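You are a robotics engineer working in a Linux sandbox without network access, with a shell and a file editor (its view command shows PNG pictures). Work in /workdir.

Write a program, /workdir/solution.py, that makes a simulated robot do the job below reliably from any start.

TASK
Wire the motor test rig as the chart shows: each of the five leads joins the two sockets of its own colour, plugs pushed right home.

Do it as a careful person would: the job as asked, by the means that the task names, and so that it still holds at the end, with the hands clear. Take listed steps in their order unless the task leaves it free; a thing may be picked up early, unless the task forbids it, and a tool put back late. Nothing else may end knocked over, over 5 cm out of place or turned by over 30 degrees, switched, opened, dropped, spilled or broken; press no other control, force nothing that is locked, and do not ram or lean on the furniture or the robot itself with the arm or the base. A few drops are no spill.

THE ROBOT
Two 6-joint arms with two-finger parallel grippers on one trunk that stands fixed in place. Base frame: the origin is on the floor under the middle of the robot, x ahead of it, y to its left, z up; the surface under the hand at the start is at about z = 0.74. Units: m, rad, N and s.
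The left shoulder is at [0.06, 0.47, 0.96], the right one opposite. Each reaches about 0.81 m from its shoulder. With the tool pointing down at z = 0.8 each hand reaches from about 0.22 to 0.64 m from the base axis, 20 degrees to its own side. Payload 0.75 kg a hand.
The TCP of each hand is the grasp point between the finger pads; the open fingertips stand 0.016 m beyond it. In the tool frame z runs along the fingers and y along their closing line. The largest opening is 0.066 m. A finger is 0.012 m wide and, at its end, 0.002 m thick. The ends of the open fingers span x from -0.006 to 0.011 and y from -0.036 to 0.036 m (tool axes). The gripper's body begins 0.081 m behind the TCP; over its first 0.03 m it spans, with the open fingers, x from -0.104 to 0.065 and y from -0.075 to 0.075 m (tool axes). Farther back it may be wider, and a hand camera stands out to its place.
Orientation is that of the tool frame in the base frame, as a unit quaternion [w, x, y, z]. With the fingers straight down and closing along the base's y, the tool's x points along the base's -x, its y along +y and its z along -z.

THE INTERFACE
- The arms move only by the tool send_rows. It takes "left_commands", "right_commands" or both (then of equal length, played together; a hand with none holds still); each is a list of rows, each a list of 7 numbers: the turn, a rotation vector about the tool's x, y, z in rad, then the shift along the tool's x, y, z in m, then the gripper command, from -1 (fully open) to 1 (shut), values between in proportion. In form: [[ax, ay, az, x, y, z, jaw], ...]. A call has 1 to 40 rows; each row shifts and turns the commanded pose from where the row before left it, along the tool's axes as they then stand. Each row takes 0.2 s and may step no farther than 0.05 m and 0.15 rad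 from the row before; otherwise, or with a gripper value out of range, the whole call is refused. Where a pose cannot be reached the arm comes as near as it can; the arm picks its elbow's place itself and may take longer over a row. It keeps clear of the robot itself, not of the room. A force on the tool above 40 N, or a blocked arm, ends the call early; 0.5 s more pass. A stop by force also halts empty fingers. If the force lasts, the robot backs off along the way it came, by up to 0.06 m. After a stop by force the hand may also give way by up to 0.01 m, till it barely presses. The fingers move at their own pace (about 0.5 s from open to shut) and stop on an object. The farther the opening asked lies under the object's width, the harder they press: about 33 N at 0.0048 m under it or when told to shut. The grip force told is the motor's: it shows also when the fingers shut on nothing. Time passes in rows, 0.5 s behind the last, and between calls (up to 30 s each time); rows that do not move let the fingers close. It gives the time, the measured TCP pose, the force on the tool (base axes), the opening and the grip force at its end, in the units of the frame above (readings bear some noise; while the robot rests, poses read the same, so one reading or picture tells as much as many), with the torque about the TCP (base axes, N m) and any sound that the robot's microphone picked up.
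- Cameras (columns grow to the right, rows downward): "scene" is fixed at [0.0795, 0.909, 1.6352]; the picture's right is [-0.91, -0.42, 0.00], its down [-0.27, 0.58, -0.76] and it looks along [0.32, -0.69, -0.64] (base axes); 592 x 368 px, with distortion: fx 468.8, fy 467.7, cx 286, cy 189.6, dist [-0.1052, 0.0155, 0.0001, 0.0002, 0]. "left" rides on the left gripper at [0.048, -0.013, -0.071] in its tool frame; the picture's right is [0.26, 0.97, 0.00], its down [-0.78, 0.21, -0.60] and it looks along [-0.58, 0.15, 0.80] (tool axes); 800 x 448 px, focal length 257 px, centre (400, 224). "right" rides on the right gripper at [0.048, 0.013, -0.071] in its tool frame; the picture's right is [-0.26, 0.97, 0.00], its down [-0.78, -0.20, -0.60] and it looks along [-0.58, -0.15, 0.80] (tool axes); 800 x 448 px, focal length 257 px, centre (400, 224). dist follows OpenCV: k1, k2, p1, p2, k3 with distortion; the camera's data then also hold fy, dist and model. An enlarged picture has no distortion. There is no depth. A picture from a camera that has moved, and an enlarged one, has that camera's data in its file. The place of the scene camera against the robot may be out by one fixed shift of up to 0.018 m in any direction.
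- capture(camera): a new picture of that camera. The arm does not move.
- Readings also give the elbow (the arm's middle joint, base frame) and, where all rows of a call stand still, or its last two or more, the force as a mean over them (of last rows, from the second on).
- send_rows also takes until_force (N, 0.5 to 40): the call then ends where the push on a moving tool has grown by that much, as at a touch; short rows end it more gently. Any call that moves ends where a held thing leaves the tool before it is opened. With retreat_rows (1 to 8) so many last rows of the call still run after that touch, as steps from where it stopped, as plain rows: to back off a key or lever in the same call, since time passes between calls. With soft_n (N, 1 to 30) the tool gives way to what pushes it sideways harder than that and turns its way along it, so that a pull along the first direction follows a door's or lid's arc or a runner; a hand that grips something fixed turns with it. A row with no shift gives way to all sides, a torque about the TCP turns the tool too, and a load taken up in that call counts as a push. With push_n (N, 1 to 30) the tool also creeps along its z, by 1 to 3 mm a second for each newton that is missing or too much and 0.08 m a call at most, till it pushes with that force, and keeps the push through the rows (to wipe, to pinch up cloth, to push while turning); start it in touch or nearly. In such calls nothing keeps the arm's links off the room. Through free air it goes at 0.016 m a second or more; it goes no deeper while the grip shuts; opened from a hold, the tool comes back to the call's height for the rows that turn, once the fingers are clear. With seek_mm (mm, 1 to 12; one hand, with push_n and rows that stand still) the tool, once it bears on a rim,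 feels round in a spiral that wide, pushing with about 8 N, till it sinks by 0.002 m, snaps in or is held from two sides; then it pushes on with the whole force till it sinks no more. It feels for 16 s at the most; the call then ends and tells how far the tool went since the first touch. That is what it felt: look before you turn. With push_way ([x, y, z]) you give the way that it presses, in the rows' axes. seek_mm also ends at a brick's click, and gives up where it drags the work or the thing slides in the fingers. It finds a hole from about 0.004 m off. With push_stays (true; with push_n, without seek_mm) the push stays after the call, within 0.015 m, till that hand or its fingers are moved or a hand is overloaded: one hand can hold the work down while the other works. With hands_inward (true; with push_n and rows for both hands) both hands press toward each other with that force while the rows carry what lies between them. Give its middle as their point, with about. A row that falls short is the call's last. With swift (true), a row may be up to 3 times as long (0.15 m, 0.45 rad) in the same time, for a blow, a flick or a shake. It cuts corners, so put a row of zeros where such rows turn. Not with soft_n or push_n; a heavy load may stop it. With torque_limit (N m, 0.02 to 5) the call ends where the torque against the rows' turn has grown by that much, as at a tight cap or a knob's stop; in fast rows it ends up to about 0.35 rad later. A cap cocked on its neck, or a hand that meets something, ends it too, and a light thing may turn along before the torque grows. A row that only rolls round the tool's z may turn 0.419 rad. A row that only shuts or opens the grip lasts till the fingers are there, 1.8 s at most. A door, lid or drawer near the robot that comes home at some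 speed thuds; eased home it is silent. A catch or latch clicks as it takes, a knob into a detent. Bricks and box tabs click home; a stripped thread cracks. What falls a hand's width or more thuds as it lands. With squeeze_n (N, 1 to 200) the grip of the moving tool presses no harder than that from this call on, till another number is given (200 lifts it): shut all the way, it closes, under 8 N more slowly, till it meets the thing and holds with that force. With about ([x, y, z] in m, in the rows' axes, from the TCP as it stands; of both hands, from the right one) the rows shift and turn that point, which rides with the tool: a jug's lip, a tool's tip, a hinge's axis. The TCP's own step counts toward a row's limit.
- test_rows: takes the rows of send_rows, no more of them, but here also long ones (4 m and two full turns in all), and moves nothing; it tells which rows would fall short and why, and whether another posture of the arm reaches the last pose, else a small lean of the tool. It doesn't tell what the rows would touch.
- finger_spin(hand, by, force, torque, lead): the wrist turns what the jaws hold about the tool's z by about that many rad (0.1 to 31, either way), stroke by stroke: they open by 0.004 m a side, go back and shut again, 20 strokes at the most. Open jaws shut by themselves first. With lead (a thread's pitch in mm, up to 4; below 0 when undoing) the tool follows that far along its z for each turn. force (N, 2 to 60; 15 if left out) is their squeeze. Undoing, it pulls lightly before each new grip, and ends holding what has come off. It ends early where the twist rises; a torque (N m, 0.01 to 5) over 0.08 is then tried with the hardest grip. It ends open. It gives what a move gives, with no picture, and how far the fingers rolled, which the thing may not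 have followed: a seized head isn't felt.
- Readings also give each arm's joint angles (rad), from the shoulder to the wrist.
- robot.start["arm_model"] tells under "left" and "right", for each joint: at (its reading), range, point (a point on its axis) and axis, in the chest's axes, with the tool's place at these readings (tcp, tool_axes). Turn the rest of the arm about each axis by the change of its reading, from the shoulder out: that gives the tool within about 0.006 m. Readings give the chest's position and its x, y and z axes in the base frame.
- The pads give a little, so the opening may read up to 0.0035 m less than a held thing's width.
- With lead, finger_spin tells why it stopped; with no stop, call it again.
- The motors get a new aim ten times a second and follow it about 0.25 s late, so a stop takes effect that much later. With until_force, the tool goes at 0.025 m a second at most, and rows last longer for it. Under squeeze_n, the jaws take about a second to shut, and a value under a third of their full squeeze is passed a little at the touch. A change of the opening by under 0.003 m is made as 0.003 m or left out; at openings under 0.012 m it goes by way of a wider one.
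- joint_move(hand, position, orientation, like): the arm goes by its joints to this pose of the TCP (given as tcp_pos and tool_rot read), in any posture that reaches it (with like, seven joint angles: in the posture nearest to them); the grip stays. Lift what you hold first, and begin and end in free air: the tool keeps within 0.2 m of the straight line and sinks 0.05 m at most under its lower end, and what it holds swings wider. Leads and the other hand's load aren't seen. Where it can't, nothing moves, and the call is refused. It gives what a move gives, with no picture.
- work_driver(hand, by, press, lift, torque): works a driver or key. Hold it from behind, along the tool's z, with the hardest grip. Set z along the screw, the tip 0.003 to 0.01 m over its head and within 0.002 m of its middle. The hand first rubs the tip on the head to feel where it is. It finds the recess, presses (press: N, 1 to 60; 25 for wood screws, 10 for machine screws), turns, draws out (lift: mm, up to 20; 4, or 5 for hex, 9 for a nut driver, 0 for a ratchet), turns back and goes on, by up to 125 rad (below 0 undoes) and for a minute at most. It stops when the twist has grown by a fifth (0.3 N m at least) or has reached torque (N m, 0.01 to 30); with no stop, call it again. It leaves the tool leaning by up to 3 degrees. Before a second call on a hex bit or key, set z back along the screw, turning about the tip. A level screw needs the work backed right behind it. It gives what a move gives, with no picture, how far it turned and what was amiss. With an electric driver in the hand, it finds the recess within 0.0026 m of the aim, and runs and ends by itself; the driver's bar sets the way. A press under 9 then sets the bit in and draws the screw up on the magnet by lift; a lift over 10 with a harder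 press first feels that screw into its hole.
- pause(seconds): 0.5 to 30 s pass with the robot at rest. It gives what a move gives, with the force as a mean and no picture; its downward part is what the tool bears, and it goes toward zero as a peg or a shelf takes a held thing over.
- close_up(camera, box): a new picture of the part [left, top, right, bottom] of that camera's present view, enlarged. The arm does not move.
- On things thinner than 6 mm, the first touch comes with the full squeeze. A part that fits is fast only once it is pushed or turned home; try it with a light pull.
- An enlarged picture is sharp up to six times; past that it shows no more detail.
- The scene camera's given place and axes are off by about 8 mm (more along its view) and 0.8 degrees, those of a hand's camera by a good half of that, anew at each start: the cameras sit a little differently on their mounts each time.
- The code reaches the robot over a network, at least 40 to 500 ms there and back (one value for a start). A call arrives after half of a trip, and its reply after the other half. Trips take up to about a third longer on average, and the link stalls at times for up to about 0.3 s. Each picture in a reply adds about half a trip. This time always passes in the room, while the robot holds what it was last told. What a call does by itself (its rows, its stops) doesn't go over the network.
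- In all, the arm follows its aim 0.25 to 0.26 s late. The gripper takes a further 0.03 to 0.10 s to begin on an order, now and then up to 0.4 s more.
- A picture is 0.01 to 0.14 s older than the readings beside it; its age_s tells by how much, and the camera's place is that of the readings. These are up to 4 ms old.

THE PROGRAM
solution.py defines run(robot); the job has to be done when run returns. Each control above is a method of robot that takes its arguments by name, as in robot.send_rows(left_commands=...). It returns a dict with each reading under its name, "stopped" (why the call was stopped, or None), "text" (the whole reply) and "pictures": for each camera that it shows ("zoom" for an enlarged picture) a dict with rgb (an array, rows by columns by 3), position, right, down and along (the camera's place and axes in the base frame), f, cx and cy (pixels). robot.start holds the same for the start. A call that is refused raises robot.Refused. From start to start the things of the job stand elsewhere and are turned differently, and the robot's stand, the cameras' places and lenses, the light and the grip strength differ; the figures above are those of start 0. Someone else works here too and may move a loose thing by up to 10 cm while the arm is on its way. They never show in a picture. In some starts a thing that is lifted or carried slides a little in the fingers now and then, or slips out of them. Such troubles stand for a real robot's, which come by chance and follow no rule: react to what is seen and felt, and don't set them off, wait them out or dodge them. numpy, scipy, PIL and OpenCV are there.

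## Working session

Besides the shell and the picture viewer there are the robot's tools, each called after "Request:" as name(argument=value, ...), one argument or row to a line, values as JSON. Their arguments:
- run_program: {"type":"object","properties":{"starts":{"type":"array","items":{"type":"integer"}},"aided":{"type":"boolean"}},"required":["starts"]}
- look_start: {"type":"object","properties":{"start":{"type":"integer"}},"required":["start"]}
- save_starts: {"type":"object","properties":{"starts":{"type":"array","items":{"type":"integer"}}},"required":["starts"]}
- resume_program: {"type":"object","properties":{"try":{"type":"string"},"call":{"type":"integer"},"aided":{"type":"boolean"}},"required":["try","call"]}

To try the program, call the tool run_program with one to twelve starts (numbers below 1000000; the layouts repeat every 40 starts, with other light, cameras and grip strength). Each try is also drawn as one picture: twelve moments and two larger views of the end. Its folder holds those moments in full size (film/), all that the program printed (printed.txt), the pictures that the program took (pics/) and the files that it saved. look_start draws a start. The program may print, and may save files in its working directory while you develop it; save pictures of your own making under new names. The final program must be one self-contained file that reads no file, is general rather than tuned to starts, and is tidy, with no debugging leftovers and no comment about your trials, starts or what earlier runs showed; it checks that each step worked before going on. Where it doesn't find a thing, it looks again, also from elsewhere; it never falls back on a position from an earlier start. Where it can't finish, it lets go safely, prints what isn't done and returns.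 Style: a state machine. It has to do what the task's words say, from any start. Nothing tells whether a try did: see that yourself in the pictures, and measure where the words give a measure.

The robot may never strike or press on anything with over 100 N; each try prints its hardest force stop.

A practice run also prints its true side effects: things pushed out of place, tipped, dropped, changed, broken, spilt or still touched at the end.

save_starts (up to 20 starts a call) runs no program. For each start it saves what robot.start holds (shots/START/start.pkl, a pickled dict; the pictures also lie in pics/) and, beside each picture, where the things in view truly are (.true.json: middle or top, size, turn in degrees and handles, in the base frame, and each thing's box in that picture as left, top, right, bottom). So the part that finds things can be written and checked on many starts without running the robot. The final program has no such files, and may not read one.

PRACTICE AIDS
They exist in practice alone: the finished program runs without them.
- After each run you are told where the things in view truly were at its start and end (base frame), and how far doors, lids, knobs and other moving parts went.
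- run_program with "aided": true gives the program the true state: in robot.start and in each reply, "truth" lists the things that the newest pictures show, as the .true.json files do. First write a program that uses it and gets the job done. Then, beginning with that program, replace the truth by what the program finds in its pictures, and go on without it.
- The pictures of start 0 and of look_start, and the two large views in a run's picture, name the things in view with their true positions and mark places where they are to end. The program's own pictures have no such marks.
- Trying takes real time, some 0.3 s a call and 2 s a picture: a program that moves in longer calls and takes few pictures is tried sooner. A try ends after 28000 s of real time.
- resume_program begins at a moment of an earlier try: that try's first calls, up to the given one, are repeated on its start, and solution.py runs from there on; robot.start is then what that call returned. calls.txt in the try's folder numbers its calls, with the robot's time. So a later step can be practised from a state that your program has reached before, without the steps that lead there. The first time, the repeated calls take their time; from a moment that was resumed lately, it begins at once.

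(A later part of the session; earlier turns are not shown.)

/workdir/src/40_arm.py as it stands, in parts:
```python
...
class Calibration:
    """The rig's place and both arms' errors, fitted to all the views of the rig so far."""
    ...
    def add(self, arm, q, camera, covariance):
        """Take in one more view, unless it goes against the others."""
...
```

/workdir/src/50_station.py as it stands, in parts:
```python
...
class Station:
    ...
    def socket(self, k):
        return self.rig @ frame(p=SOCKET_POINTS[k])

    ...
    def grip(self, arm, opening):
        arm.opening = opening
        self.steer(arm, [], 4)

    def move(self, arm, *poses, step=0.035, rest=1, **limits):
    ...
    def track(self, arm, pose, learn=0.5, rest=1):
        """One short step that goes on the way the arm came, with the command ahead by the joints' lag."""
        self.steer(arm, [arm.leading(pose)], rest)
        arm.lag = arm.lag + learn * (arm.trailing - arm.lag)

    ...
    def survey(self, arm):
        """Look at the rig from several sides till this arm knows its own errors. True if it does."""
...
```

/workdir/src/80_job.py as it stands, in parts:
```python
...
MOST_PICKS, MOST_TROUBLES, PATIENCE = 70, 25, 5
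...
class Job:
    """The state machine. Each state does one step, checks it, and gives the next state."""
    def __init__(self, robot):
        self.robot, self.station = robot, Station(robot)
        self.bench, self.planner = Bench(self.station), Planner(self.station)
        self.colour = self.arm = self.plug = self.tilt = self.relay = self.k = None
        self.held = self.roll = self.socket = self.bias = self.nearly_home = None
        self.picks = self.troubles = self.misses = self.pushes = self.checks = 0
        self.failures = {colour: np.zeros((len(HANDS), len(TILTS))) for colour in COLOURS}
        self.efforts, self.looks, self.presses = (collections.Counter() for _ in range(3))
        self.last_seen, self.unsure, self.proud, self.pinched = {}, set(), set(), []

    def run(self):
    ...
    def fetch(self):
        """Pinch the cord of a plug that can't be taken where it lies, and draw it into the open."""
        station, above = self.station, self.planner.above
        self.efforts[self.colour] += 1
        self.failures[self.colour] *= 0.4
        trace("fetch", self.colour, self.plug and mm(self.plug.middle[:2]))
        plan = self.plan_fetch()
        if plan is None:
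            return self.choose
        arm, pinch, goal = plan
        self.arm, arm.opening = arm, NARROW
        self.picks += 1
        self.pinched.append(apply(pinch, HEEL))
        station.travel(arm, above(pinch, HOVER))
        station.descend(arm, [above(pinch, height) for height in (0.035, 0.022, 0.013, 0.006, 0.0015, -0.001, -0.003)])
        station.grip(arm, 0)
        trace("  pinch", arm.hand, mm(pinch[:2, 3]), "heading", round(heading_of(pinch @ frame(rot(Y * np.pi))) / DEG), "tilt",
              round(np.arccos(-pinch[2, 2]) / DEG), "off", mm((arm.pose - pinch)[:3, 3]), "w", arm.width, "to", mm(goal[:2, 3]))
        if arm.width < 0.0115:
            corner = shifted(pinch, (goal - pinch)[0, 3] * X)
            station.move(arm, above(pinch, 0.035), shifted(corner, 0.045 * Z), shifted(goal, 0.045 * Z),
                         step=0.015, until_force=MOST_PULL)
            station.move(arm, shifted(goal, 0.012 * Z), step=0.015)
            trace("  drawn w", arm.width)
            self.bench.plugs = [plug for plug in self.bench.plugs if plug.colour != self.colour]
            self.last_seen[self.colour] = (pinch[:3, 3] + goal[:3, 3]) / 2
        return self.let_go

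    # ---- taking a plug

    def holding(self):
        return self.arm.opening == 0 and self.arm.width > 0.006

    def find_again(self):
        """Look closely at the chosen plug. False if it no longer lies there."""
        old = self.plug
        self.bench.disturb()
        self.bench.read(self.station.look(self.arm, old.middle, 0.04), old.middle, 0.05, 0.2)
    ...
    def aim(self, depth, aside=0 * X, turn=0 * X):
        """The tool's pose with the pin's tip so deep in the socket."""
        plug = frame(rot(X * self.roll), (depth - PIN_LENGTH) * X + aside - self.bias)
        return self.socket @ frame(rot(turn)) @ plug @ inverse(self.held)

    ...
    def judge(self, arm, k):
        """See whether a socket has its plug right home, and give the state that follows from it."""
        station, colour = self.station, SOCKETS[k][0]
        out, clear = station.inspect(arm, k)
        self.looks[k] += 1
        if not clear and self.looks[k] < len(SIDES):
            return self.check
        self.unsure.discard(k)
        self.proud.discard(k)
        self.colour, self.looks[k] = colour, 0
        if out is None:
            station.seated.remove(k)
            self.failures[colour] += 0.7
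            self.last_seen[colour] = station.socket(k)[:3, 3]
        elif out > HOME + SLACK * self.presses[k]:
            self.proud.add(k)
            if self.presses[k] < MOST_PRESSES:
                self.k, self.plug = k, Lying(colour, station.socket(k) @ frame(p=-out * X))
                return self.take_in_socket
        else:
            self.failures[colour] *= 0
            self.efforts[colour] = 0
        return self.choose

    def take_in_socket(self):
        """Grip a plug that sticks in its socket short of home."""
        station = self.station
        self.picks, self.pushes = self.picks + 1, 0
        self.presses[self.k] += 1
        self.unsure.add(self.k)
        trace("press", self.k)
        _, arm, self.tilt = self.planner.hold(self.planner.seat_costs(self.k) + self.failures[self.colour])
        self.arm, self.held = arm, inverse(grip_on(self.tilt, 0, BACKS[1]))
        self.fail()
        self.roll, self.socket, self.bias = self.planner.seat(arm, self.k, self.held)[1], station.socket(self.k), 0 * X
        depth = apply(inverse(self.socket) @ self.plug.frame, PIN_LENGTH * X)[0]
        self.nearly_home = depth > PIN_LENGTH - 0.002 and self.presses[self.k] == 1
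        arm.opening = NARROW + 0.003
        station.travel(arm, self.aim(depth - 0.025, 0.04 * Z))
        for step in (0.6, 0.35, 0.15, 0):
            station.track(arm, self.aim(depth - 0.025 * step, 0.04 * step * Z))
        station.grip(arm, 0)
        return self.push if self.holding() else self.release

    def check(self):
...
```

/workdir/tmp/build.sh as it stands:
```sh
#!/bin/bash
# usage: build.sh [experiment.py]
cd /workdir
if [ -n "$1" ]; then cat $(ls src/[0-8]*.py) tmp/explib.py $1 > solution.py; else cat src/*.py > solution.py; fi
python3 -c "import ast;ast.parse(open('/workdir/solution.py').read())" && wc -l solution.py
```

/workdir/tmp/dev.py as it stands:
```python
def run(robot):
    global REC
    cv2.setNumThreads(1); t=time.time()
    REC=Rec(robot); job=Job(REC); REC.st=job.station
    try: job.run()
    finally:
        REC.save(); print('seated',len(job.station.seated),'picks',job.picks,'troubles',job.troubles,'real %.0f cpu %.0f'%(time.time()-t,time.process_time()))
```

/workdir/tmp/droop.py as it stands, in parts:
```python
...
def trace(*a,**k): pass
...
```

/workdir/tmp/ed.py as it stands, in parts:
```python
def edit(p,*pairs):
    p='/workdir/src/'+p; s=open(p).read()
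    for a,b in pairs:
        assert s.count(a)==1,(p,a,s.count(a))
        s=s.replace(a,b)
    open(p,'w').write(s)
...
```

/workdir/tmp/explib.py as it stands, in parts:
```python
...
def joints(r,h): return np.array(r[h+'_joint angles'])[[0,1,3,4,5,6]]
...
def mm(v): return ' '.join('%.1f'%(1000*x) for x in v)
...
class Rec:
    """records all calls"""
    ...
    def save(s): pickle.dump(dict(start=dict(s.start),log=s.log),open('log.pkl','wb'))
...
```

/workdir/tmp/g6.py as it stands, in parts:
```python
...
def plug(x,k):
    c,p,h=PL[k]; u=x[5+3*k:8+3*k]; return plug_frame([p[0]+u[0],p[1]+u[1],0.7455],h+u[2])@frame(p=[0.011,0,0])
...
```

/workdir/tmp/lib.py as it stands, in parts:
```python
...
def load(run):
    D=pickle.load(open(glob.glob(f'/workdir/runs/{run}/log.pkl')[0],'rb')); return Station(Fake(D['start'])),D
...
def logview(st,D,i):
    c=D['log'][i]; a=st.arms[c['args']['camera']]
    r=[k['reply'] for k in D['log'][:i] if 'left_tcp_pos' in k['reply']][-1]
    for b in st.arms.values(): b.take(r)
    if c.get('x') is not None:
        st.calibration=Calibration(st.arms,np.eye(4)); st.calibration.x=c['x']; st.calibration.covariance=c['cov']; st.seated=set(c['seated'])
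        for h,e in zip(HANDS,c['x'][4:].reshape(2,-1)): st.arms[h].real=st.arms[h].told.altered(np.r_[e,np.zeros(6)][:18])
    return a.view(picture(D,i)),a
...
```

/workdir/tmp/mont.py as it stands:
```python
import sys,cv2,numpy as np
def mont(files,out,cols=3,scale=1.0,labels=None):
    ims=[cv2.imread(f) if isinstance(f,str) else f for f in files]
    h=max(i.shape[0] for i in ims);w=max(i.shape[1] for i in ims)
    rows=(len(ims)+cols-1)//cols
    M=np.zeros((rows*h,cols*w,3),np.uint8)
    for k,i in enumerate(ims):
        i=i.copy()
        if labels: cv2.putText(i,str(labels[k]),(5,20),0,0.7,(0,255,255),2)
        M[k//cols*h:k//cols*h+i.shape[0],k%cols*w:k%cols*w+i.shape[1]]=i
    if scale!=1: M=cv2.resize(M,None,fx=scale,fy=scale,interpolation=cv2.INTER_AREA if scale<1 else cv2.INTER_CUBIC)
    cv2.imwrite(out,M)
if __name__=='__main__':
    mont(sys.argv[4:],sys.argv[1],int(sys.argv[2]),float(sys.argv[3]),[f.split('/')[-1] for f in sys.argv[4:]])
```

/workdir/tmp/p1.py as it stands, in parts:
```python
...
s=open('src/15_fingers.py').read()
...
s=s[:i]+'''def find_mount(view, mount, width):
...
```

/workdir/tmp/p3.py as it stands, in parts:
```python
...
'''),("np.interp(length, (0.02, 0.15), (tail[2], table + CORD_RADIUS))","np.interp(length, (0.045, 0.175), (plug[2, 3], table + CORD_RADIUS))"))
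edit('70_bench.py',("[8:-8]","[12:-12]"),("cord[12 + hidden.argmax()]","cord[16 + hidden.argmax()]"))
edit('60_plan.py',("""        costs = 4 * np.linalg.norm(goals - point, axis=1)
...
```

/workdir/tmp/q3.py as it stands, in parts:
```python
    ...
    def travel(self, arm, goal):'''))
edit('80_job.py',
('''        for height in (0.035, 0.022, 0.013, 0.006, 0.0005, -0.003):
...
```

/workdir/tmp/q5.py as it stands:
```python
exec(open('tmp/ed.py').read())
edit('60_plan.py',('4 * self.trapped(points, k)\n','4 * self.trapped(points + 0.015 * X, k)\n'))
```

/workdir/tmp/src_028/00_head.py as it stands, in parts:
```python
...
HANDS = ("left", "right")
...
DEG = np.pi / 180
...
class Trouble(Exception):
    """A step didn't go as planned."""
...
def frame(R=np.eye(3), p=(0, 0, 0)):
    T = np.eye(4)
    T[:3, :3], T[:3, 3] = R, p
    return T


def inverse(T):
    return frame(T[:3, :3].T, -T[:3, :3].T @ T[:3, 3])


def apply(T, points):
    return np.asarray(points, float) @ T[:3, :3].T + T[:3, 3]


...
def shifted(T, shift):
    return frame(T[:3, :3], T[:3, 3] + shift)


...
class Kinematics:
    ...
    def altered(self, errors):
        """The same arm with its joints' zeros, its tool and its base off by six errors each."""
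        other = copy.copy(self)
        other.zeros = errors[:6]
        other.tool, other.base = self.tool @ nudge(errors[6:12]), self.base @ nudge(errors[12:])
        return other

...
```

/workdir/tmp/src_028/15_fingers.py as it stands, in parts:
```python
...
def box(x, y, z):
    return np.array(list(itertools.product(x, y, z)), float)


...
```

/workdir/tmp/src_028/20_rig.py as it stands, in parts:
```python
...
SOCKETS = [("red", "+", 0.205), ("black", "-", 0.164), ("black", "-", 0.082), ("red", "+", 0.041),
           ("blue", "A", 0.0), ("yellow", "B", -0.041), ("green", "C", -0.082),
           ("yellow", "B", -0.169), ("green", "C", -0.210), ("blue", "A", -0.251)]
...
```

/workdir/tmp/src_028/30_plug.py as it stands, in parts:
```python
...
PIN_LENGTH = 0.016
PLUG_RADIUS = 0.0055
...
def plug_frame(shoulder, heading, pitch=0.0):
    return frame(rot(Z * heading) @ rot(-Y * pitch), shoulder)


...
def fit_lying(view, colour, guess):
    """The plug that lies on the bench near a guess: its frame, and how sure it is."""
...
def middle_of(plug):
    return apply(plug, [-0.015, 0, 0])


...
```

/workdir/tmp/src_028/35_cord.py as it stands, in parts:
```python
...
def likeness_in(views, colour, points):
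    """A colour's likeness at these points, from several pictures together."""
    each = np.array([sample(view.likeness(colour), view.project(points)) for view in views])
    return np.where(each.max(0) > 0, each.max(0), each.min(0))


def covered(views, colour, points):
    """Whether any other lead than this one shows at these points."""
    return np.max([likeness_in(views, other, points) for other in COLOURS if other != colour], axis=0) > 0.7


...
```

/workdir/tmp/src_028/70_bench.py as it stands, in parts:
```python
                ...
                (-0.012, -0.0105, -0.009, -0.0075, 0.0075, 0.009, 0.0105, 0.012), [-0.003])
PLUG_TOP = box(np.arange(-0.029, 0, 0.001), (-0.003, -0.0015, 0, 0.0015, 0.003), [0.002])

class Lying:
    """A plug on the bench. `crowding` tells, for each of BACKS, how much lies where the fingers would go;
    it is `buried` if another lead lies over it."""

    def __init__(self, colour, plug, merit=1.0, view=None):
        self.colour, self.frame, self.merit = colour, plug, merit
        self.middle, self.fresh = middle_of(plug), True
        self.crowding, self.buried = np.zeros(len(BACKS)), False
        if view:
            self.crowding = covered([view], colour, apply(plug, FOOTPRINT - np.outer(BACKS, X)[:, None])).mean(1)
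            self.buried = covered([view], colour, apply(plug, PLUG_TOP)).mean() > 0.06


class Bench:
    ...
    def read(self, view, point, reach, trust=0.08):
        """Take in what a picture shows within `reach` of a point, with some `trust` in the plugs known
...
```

View /workdir/tmp/a.png

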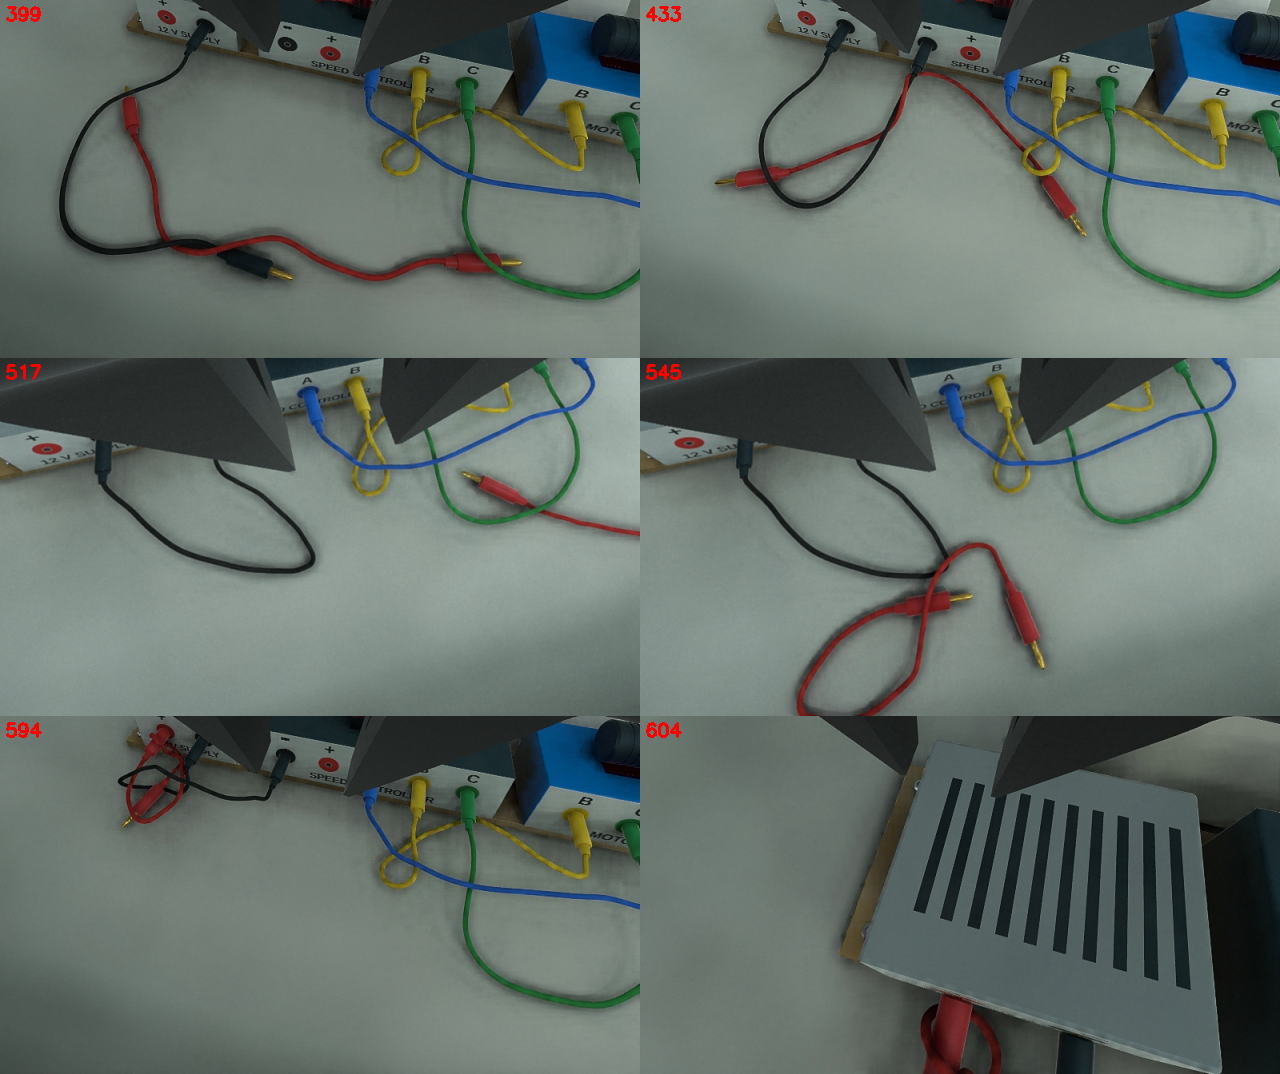

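```bash
cd /workdir && awk '{n=$1; sub(/^\.+/,"",n); if (n+0>=214 && n+0<=262) print}' runs/034_start138/trace.txt | cut -c1-130; cat > tmp/q6.py <<'EOF'
exec(open('/workdir/tmp/lib.py').read())
from multiprocessing import Pool
SIDE=box(np.arange(-0.03,0.012,0.001),(-0.012,-0.0095,0.0095,0.012),[-0.001]).reshape(-1,2,2,3)
def one(run):
    st,D=load(run); out=[]
    L=[l.lstrip('.').split() for l in open(f'/workdir/runs/{run}/trace.txt')]
    for i,l in enumerate(L):
        if l[1]!='take': continue
        c=int(l[0]); col=l[2]; m=np.array(l[3:5],float)/1000; hd=float(l[5])*DEG
        j=next((k for k in range(c,min(c+8,len(D['log']))) if D['log'][k]['name']=='close_up'),None)
        if j is None: continue
        v,a=logview(st,D,j); st.seated=list(st.seated)
        M=np.r_[m,st.table+PLUG_RADIUS]; F=plug_frame(M,hd); F=shifted(F,M-middle_of(F))
        F,merit=fit_lying(v,col,F)
        own=likeness_in([v],col,apply(F,SIDE))>0.5
        n=own.sum(0).min(1)
        if n.min()>0: out.append((run,c,j,col,n.tolist(),round(merit,2),' '.join(' '.join(q[1:4]) for q in L[i+1:i+60] if q[1] in('buried','gone','push','grip'))[:50]))
    return out,sum(l[1]=='take' for l in L)
if __name__=='__main__':
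    runs=[os.path.basename(d) for g in sys.argv[1:] for d in sorted(glob.glob('/workdir/runs/'+g)) if os.path.exists(d+'/log.pkl')]
    with Pool(2) as P: R=P.map(one,runs,1)
    print(sum(r[1] for r in R))
    for r in R:
        for o in r[0]: print(*o)
EOF
python3 tmp/q6.py '02[1-9]_*' '03[34]_*'
```

```text
216 sight -3.1 -1.6 -5.4 0.0 -1.1 -1.0
.217    merit 0.73
217   line held 0.1 -0.2 0.4 pitch 0 0.86 roll -24 tip -19.4 -0.1 0.4
.217 ENTER
.221    tip -0.3 -0.5 -0.6
.222    tip -0.4 -2.2 -2.0
.223    tip -0.4 -2.6 -1.9
.224    tip -0.3 -2.8 -1.9
.225    tip -0.4 -2.8 -2.0
225   MISS -0.4 -2.8 -2.0
.226 BACK_OFF
.227 CARRY
.228 LINE_UP
231 sight -1.2 0.0 -3.5 0.2 -0.7 -1.0
.232    merit 0.77
232   line held 0.1 -0.0 -0.1 pitch 0 0.88 roll -24 tip -18.6 -1.6 4.6
.232 ENTER
.236    tip 0.2 0.2 -0.7
.237    tip 0.9 -0.4 -0.3
.238    tip 1.2 -0.3 0.0
.239    tip 4.6 -0.5 0.3
239   in 4.6 -0.5 0.3
.239 PUSH
.240    bear 1 7.7 -0.3 0.2 16
.241    bear 1 9.9 -0.6 0.5 29
.242    bear 1 10.7 -0.7 -0.2 36
.243    bear 1 10.7 -0.7 -0.1 25
.244    bear 1 10.8 -0.8 -0.3 18
244 STOP stops so far: 1, the hardest at 40 N | stopped in row 3 (left hand): the force on the tool passed its limit at 40 N (the 
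245   push NO SNAP 11.1 -1.1 -1.4
.245 REGRIP
.248 PUSH
.249    bear 1 10.1 -2.2 -4.5 17
.250    bear 1 12.0 -2.8 -4.2 31
.251    bear 1 12.6 -2.9 -4.5 34
.252    bear 1 12.7 -2.9 -4.5 29
.253    bear 1 14.8 -2.5 -3.8 10
.254    bear 10 19.9 -2.6 -3.9 15
256   push snap 20.7 -3.1 -4.7
.256 RELEASE
259 sight -2.4 0.1 -1.6 0.1 -0.6 -0.7
260 socket 0.98 0.89 0.2 -2
.260 CHOOSE
.262   saw black 436.7 10.8 96 1.02
.262   saw red 459.3 226.0 75 1.06
.262   saw red 373.3 -91.8 -105 1.0
.262   saw blue 441.9 -48.8 -177 0.23
262 layers blu/bla blu/red gre/bla gre/yel yel/bla
792
022_start107 432 434 blue [9, 9] 0.75 grip 23 [0. grip 16 [0.
022_start107 487 489 blue [9, 4] 0.83 grip 16 [0. push snap 15.6
026_start44 368 371 green [3, 4] 0.89 grip 19 [0. push snap 15.3 grip 19 [0. push snap 1
034_start129 588 590 red [5, 6] 0.79 grip 19 [0. grip 19 [0.
034_start135 336 339 yellow [6, 17] 0.04 gone grip 23 [0. push snap 16.0 grip 19 [0.
034_start186 546 549 red [5, 5] 0.91 grip 19 [0. push NO SNAP push snap 14.7
```

```bash
cd /workdir && cat > tmp/q7.py <<'EOF'
exec(open('tmp/ed.py').read())
edit('70_bench.py',
('''PLUG_TOP = box(''','''PLUG_SIDES = box(np.arange(-0.03, 0.012, 0.001), (-0.012, -0.0095, 0.0095, 0.012), [-0.001]).reshape(-1, 4, 3)
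PLUG_TOP = box('''),
('''it is `buried` if another lead lies over it."""''','''it is `buried` if another lead lies over it, or its own cord crosses it."""'''),
('''            self.buried = covered([view], colour, apply(plug, PLUG_TOP)).mean() > 0.06
''','''            looped = (likeness_in([view], colour, apply(plug, PLUG_SIDES)) > 0.5).sum(0).min() > 2
            self.buried = looped or covered([view], colour, apply(plug, PLUG_TOP)).mean() > 0.06
'''))
edit('80_job.py',
('''        self.last_seen, self.unsure, self.proud, self.pinched = {}, set(), set(), []
''','''        self.last_seen, self.unsure, self.proud, self.unplugged, self.pinched = {}, set(), set(), set(), []
'''),
('''        trace("fetch", self.colour, self.plug and mm(self.plug.middle[:2]))
''','''        begun = [k for k in station.seated if SOCKETS[k][0] == self.colour and k not in self.unplugged]
        if begun and self.efforts[self.colour] > PATIENCE + 1:
            self.k = begun[0]
            return self.unplug
        trace("fetch", self.colour, self.plug and mm(self.plug.middle[:2]))
'''),
('''    # ---- taking a plug
''','''    def unplug(self):
        """Where the free end of a begun lead can't be got at, draw its first plug out and into the open again."""
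        trace("unplug", self.k)
        self.unplugged.add(self.k)
        self.efforts[self.colour] = 0
        self.grip_in_socket(PIN_LENGTH)
        if not self.holding():
            return self.release
        self.station.move(self.arm, self.aim(-0.04), step=0.005)
        if not self.holding():
            raise Trouble("the plug slipped out")
        return self.lay_down

    # ---- taking a plug
'''),
('''                self.k, self.plug = k, Lying(colour, station.socket(k) @ frame(p=-out * X))
                return self.take_in_socket
''','''                self.k, self.depth = k, PIN_LENGTH - out
                return self.press_again
'''),
('''    def take_in_socket(self):
        """Grip a plug that sticks in its socket short of home."""
        station = self.station
        self.picks, self.pushes = self.picks + 1, 0
        self.presses[self.k] += 1
        self.unsure.add(self.k)
        trace("press", self.k)
''','''    def press_again(self):
        """Take hold of a plug that sticks in its socket short of home."""
        trace("press", self.k)
        self.presses[self.k] += 1
        self.pushes, self.nearly_home = 0, self.depth > PIN_LENGTH - 0.002 and self.presses[self.k] == 1
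        self.grip_in_socket(self.depth)
        return self.push if self.holding() else self.release

    def grip_in_socket(self, depth):
        station = self.station
        self.picks += 1
        self.unsure.add(self.k)
'''),
('''        depth = apply(inverse(self.socket) @ self.plug.frame, PIN_LENGTH * X)[0]
        self.nearly_home = depth > PIN_LENGTH - 0.002 and self.presses[self.k] == 1
''',''),
('''            station.track(arm, self.aim(depth - 0.025 * step, 0.04 * step * Z))
        station.grip(arm, 0)
        return self.push if self.holding() else self.release
''','''            station.track(arm, self.aim(depth - 0.025 * step, 0.04 * step * Z))
        station.grip(arm, 0)
'''),
('''self.held = self.roll = self.socket = self.bias = self.nearly_home = None''','''self.held = self.roll = self.socket = self.bias = self.depth = self.nearly_home = None'''))
EOF
python3 tmp/q7.py && cat > tmp/dev_resume.py <<'EOF'
class Shim:
    def __init__(s,robot,run):
        D=pickle.load(open('/workdir/runs/%s/log.pkl'%run,'rb')); s._r=robot; s.Refused=robot.Refused
        r=robot.send_rows(left_commands=[[0,0,0,0,0,0,-1]]*4,right_commands=[[0,0,0,0,0,0,-1]]*4)
        s.start=dict(D['start']); s.start.update({k:v for k,v in r.items() if k.startswith(('left_','right_'))})
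        s.start['pictures']={h:robot.capture(camera=h)['pictures'][h] for h in HANDS}
    def __getattr__(s,n): return getattr(s._r,n)
def run(robot):
    global REC
    cv2.setNumThreads(1); t=time.time()
    REC=Rec(Shim(robot,'034_start186')); job=Job(REC); REC.st=job.station
    scan=job.scan
    def scan2():
        job.station.seated=[0,1,2,4,5,6,7,8,9]; job.efforts['red']=4
        return scan()
    job.scan=scan2
    try: job.run()
    finally:
        REC.save(); print('seated',len(job.station.seated),'picks',job.picks,'troubles',job.troubles,'real %.0f cpu %.0f'%(time.time()-t,time.process_time()))
EOF
tmp/build.sh tmp/dev_resume.py; sed -n 590,597p runs/034_start186/calls.txt
```

```text
2082 solution.py
590 1038.0 s send_rows
591 1040.0 s send_rows
592 1040.1 s capture
593 1040.3 s close_up
594 1044.2 s send_rows
595 1044.2 s close_up
596 1047.8 s send_rows
597 1047.9 s close_up
```

Request:
resume_program(
  try="034_start186",
  call=594,
)

```text
start 186: the program ran to its end; ended at 1626 s after 350 calls; force stops 0; side effects: none; picture: runs/035_start186/film.png
truly, at the start (base frame, m): blue lead middle [0.261, 0.04, 0.742]; blue plug middle [0.279, 0.208, 0.745], turned -5.0 degrees; blue plug middle [0.243, -0.128, 0.745], turned -6.0 degrees; red lead middle [0.386, 0.072, 0.744]; red plug middle [0.348, 0.236, 0.745], turned 178.0 degrees; red plug middle [0.423, -0.091, 0.745], turned 10.0 degrees; green lead middle [0.32, -0.166, 0.742]; green plug middle [0.29, 0.001, 0.745], turned -170.0 degrees; green plug middle [0.351, -0.332, 0.745], turned 11.0 degrees; black lead middle [0.375, 0.092, 0.742]; black plug middle [0.402, 0.258, 0.745], turned 177.0 degrees; black plug middle [0.348, -0.074, 0.745], turned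 -13.0 degrees; yellow lead middle [0.438, -0.155, 0.742]; yellow plug middle [0.441, 0.014, 0.745], turned 11.0 degrees; yellow plug middle [0.441, -0.324, 0.745], turned 168.0 degrees; wiring chart middle [0.647, -0.067, 0.873], turned -90.0 degrees
truly, at the end (base frame, m): blue lead middle [0.376, -0.161, 0.776]; blue plug middle [0.434, -0.035, 0.778], turned -90.0 degrees; blue plug middle [0.434, -0.286, 0.778], turned -90.0 degrees; red lead middle [0.4, 0.153, 0.773]; red plug middle [0.381, 0.163, 0.747], turned -37.0 degrees; red plug middle [0.434, 0.171, 0.778], turned 90.0 degrees; green lead middle [0.347, -0.179, 0.76]; green plug middle [0.434, -0.117, 0.778], turned 20.0 degrees; green plug middle [0.434, -0.245, 0.778], turned 91.0 degrees; black lead middle [0.389, 0.129, 0.775]; black plug middle [0.434, 0.13, 0.778], turned 90.0 degrees; black plug middle [0.433, 0.048, 0.778], turned 89.0 degrees; yellow lead middle [0.394, -0.111, 0.767]; yellow plug middle [0.434, -0.076, 0.778], turned -120.0 degrees; yellow plug middle [0.434, -0.204, 0.778], turned 90.0 degrees; scrap tray middle [0.4, -0.525, 0.751], turned -90.0 degrees
survey: the rig isn't seen well
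survey: the rig isn't seen well
survey: the rig isn't seen well
survey: the rig isn't seen well
survey: the rig isn't seen well
survey: the rig isn't seen well
survey: the rig isn't seen well
survey: the rig isn't seen well
survey: the rig isn't seen well
survey: the rig isn't seen well
survey: the rig isn't seen well
survey: the rig isn't seen well
survey: the rig isn't seen well
survey: the rig isn't seen well
survey: the rig isn't seen well
survey: the rig isn't seen well
survey: the rig isn't seen well
survey: the rig isn't seen well
survey: the rig isn't seen well
survey: the rig isn't seen well
survey: the rig isn't seen well
survey: the rig isn't seen well
survey: the rig isn't seen well
survey: the rig isn't seen well
survey: the rig isn't seen well
survey: the rig isn't seen well
survey: the rig isn't seen well
survey: the rig isn't seen well
survey: the rig isn't seen well
not done: socket 1 from the left (red, +) has no plug
not done: socket 2 from the left (black, -) has no plug
not done: socket 3 from the left (black, -) has no plug
not done: socket 4 from the left (red, +) has no plug
not done: socket 5 from the left (blue, A) has no plug
not done: socket 6 from the left (yellow, B) has no plug
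not done: socket 7 from the left (green, C) has no plug
not done: socket 8 from the left (yellow, B) has no plug
not done: socket 9 from the left (green, C) has no plug
not done: socket 10 from the left (blue, A) has no plug
seated 0 picks 0 troubles 29 real 444 cpu 65
```

```bash
cd /workdir; d=$(ls -d runs/035*); grep -v '^\.' $d/trace.txt | grep -v sight | cut -c1-170
```

```text
347 END [] picks 0 troubles 29
```

```bash
cd /workdir && python3 - <<'EOF'
s=open('tmp/dev_resume.py').read()
s=s.replace("s.start=dict(D['start']);","s.D=D; s.start=dict(D['start']);")
s=s.replace('''    scan=job.scan
    def scan2():
        job.station.seated=[0,1,2,4,5,6,7,8,9]; job.efforts['red']=4
        return scan()
    job.scan=scan2
''','''    def survey():
        st=job.station; c=[c for c in REC._r.D['log'][:594] if c.get('x') is not None][-1]
        st.calibration=Calibration(st.arms,np.eye(4)); cal=st.calibration
        cal.x=c['x'].copy(); cal.prior=c['x'].copy(); cal.covariance=c['cov']; cal.SPREAD=np.sqrt(np.diag(c['cov']))*0.3
        for h,e in zip(HANDS,c['x'][4:].reshape(2,-1)): st.arms[h].real=st.arms[h].told.altered(e)
        st.seated=[0,1,2,4,5,6,7,8,9]; job.efforts['red']=4; job.picks=1; job.arm=st.arms['left']
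        return job.scan
    job.survey=survey
''')
open('tmp/dev_resume.py','w').write(s)
EOF
tmp/build.sh tmp/dev_resume.py
```

```text
2085 solution.py
```

Request:
resume_program(
  try="034_start186",
  call=594,
)

```text
start 186: the program ran to its end; ended at 1402 s after 227 calls; force stops 0; side effects: none; picture: runs/036_start186/film.png
truly, at the start (base frame, m): blue lead middle [0.261, 0.04, 0.742]; blue plug middle [0.279, 0.208, 0.745], turned -5.0 degrees; blue plug middle [0.243, -0.128, 0.745], turned -6.0 degrees; red lead middle [0.386, 0.072, 0.744]; red plug middle [0.348, 0.236, 0.745], turned 178.0 degrees; red plug middle [0.423, -0.091, 0.745], turned 10.0 degrees; green lead middle [0.32, -0.166, 0.742]; green plug middle [0.29, 0.001, 0.745], turned -170.0 degrees; green plug middle [0.351, -0.332, 0.745], turned 11.0 degrees; black lead middle [0.375, 0.092, 0.742]; black plug middle [0.402, 0.258, 0.745], turned 177.0 degrees; black plug middle [0.348, -0.074, 0.745], turned -13.0 degrees; yellow lead middle [0.438, -0.155, 0.742]; yellow plug middle [0.441, 0.014, 0.745], turned 11.0 degrees; yellow plug middle [0.441, -0.324, 0.745], turned 168.0 degrees; wiring chart middle [0.647, -0.067, 0.873], turned -90.0 degrees
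truly, at the end (base frame, m): blue lead middle [0.376, -0.161, 0.776]; blue plug middle [0.434, -0.035, 0.778], turned -90.0 degrees; blue plug middle [0.434, -0.286, 0.778], turned -90.0 degrees; red lead middle [0.405, 0.101, 0.786]; red plug middle [0.434, 0.007, 0.778], turned 89.0 degrees; red plug middle [0.434, 0.171, 0.778], turned -91.0 degrees; green lead middle [0.347, -0.179, 0.76]; green plug middle [0.434, -0.117, 0.778], turned 20.0 degrees; green plug middle [0.434, -0.245, 0.778], turned 92.0 degrees; black lead middle [0.355, 0.115, 0.77]; black plug middle [0.434, 0.13, 0.778], turned 90.0 degrees; black plug middle [0.433, 0.047, 0.778], turned 90.0 degrees; yellow lead middle [0.394, -0.111, 0.767]; yellow plug middle [0.434, -0.076, 0.778], turned -120.0 degrees; yellow plug middle [0.434, -0.204, 0.778], turned 90.0 degrees; scrap tray middle [0.4, -0.525, 0.751], turned -90.0 degrees
seated 10 picks 6 troubles 0 real 355 cpu 22
```

```bash
cd /workdir; d=$(ls -d runs/036*); grep -v '^\.' $d/trace.txt | grep -v -E 'sight|layers' | cut -c1-150 | head -70
```

```text
24 scan [('red', '387.3 163.8', np.float64(0.77), np.float64(0.19))]
26 fetch red 387.5 165.0
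36   fetch cost 500.0 least 6.3 3
36 fetch red 386.1 163.8
46   fetch cost 500.0 least 9.9 3
46 unplug 0
53 lay 335.1 196.3 45
63 socket -0.1 0.0 -2.0 0
66 socket -0.1 0.0 -2.0 0
69 socket -0.1 0.0 -2.0 0
71 fetch red 341.0 191.6
75   fetch cost 7.0 least 4.5 19
84   pinch left 358.4 180.1 heading -81 tilt 40 off 0.3 -2.2 -0.2 w 0.0028 to 267.1 -159.6
86   drawn w 0.0028
90 search red
101 take red 274.3 -187.5 -84 -> 3 right 22 0  [0. 0. 0. 0.]
110   grip 19 [0. 0. 0. 0.] off -2.0 -1.1 -0.1 w 0.0098
117   line held -1.2 0.0 0.2 pitch -2 0.74 roll 16 tip -20.7 -0.0 -1.4
123   in 4.6 0.2 0.4
130   push snap 16.4 0.0 0.7
134 socket 0.94 0.74 0.1 0
136 fetch red 341.1 -20.7
142   fetch cost 2.0 least 1.7 23
151   pinch right 363.7 18.7 heading 49 tilt 15 off 2.3 0.1 -3.0 w 0.0014 to 270.7 51.2
153   drawn w 0.0014
157 take red 285.4 9.4 -132 -> 0 left 22 0  [0. 0. 0. 0.]
167   grip 19 [0. 0. 0. 0.] off -0.3 0.8 0.6 w 0.0104
174   line held 0.1 -0.2 0.2 pitch -1 0.84 roll 0 tip -19.6 -1.2 1.2
180   in 3.9 -0.3 -0.0
186   push snap 16.5 -0.4 0.4
190 socket 0.98 0.9 -0.6 0
195 socket 0.96 0.84 -0.3 2
198 socket 0.61 0.84 0.0 0
201 socket 0.8 0.97 0.3 0
204 socket 1.0 0.93 0.1 0
207 socket 1.0 0.95 0.0 0
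211 socket 0.89 0.96 0.1 -2
214 socket 0.98 0.92 0.1 0
217 socket 1.0 0.92 0.3 0
220 socket 1.0 0.95 0.0 0
223 socket 1.0 0.99 -0.1 0
224 END [0, 1, 2, 3, 4, 5, 6, 7, 8, 9] picks 6 troubles 0
```

```bash
cd /workdir && cat > tmp/q8.py <<'EOF'
exec(open('/workdir/tmp/lib.py').read())
for d in sorted(glob.glob('/workdir/runs/02[0-9]_*')+glob.glob('/workdir/runs/03[34]_*')):
    if not os.path.exists(d+'/trace.txt') or 'changed by as much' not in open(d+'/trace.txt').read(): continue
    run=os.path.basename(d); st,D=load(run)
    for i,c in enumerate(D['log']):
        if 'changed by as much' in str(c['reply'].get('stopped')):
            h='left' if 'left_commands' in c['args'] else 'right'; r=c['reply']; p=D['log'][i-1]['reply']
            print(run,i,h,r['stopped'][11:17],'of',len(c['args'][h+'_commands']),'from',mm(p[h+'_tcp_pos']),np.round(p[h+'_ft_force']),'at',mm(r[h+'_tcp_pos']),np.round(r[h+'_ft_force']),np.round(r[h+'_ft_torque'],1),np.round(joints(r,h),2),r[h+'_gripper_width'])
EOF
python3 tmp/q8.py
```

```text
021_start66 1871 right row 3  of 19 from 427.6 -251.8 760.5 [-8. -7.  6.] at 427.0 -251.3 762.7 [-1. -2.  1.] [-0.1 -0.1  0.2] [ 0.82  0.59  2.03 -1.25  0.69  2.24] 0.0062
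021_start66 1893 right row 2  of 20 from 426.7 -249.2 761.3 [-3. -2.  3.] at 426.5 -249.3 762.3 [-1. -2.  1.] [ 0.1 -0.   0.3] [ 0.74  0.55  1.99 -0.9   0.56  1.82] 0.006
021_start66 1915 right row 2  of 24 from 424.5 -249.4 761.7 [-5. -2.  3.] at 423.8 -249.4 762.8 [-2. -2.  2.] [0.2 0.  0.3] [ 0.74  0.53  2.01 -0.92  0.54  1.8 ] 0.006
021_start66 1937 right row 2  of 23 from 421.0 -248.0 759.9 [-7. -5.  6.] at 420.3 -248.5 761.8 [-2. -2.  4.] [ 0.  -0.1  0.2] [ 0.76  0.56  1.96 -0.84  0.64  1.88] 0.007
021_start67 362 left row 12 of 25 from 227.1 -68.5 769.7 [-1.  4.  7.] at 319.2 -54.9 805.7 [-6.  9.  2.] [-0.   0.  -0.1] [ 0.98  1.02  0.79  0.39  1.33 -1.55] 0.0003
021_start67 422 right row 33 of 35 from 367.1 -223.2 756.9 [-2. -1.  4.] at 289.6 58.4 781.3 [ 7. 12. -3.] [-0.2  0.  -0.1] [ 1.15  0.92  1.05  0.04  1.05 -0.43] 0.0016
021_start67 477 left row 8  of 22 from 308.6 -33.3 765.7 [-4.  8.  6.] at 299.6 22.7 811.5 [-2.  4.  2.] [-0.2 -0.2 -0. ] [ 0.99  0.59  1.61  0.34  0.73 -0.67] 0.0019
022_start42 358 left row 9  of 30 from 444.1 161.9 762.4 [-10.   7.  10.] at 400.9 171.2 809.8 [-4.  3.  1.] [-0.  -0.2  0.1] [ 0.55  0.44  1.96  0.85  0.55 -1.62] 0.0014
022_start53 317 right row 18 of 21 from 427.1 -173.3 756.4 [-2. -2.  4.] at 324.9 -231.2 813.6 [-1. -1.  0.] [ 0.2 -0.1  0.1] [ 0.83  0.37  1.98 -0.21  0.92  2.59] 0.0014
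022_start66 544 left row 12 of 17 from 319.2 88.9 760.6 [ 2. -1.  4.] at 308.1 165.2 817.1 [-0.  2.  0.] [-0.1 -0.1  0. ] [ 0.74  0.36  2.    0.44  0.76 -1.74] 0.0018
029_start4027 819 left row 13 of 26 from 214.4 -42.7 769.7 [-5. 11.  7.] at 317.1 -33.7 807.2 [-9. 15.  1.] [-0.1 -0.2 -0.1] [ 0.96  1.02  0.8   0.39  1.43 -1.92] 0.0014
033_start106 455 left row 15 of 26 from 197.7 -26.0 764.1 [-5. 13.  4.] at 325.3 -1.8 802.3 [-10.  14.   2.] [-0.2 -0.  -0. ] [ 0.92  1.22  0.46  0.4   1.8  -2.38] 0.0007
034_start186 448 right row 5  of 18 from 395.0 -48.8 757.3 [-2. -3.  8.] at 386.3 -58.2 784.1 [-6. -8.  0.] [ 0.1 -0.1 -0. ] [ 0.95  0.7   1.47 -0.18  0.78  0.63] 0.0017
034_start186 470 left row 6  of 22 from 388.5 45.6 759.3 [-2.  4. 11.] at 381.0 58.6 786.6 [-3.  8.  0.] [-0.1  0.  -0. ] [ 1.06  0.7   1.54 -0.59  0.76  1.42] 0.0011
034_start387 81 left row 15 of 32 from 212.9 -14.3 773.2 [-3.  6.  5.] at 357.5 1.0 815.4 [-10.  12.   2.] [-0.1 -0.1 -0. ] [ 0.8   1.04  0.81  0.59  1.5  -2.  ] 0.0018
034_start387 505 left row 13 of 39 from 216.5 -76.3 774.7 [-1.  2.  4.] at 335.7 -71.5 824.0 [-6.  8. -1.] [-0.1 -0.   0. ] [ 0.91  1.19  0.49  0.62  1.5  -1.68] 0.001
```

```bash
cd /workdir && tmp/build.sh tmp/dev.py
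```

```text
2070 solution.py
```

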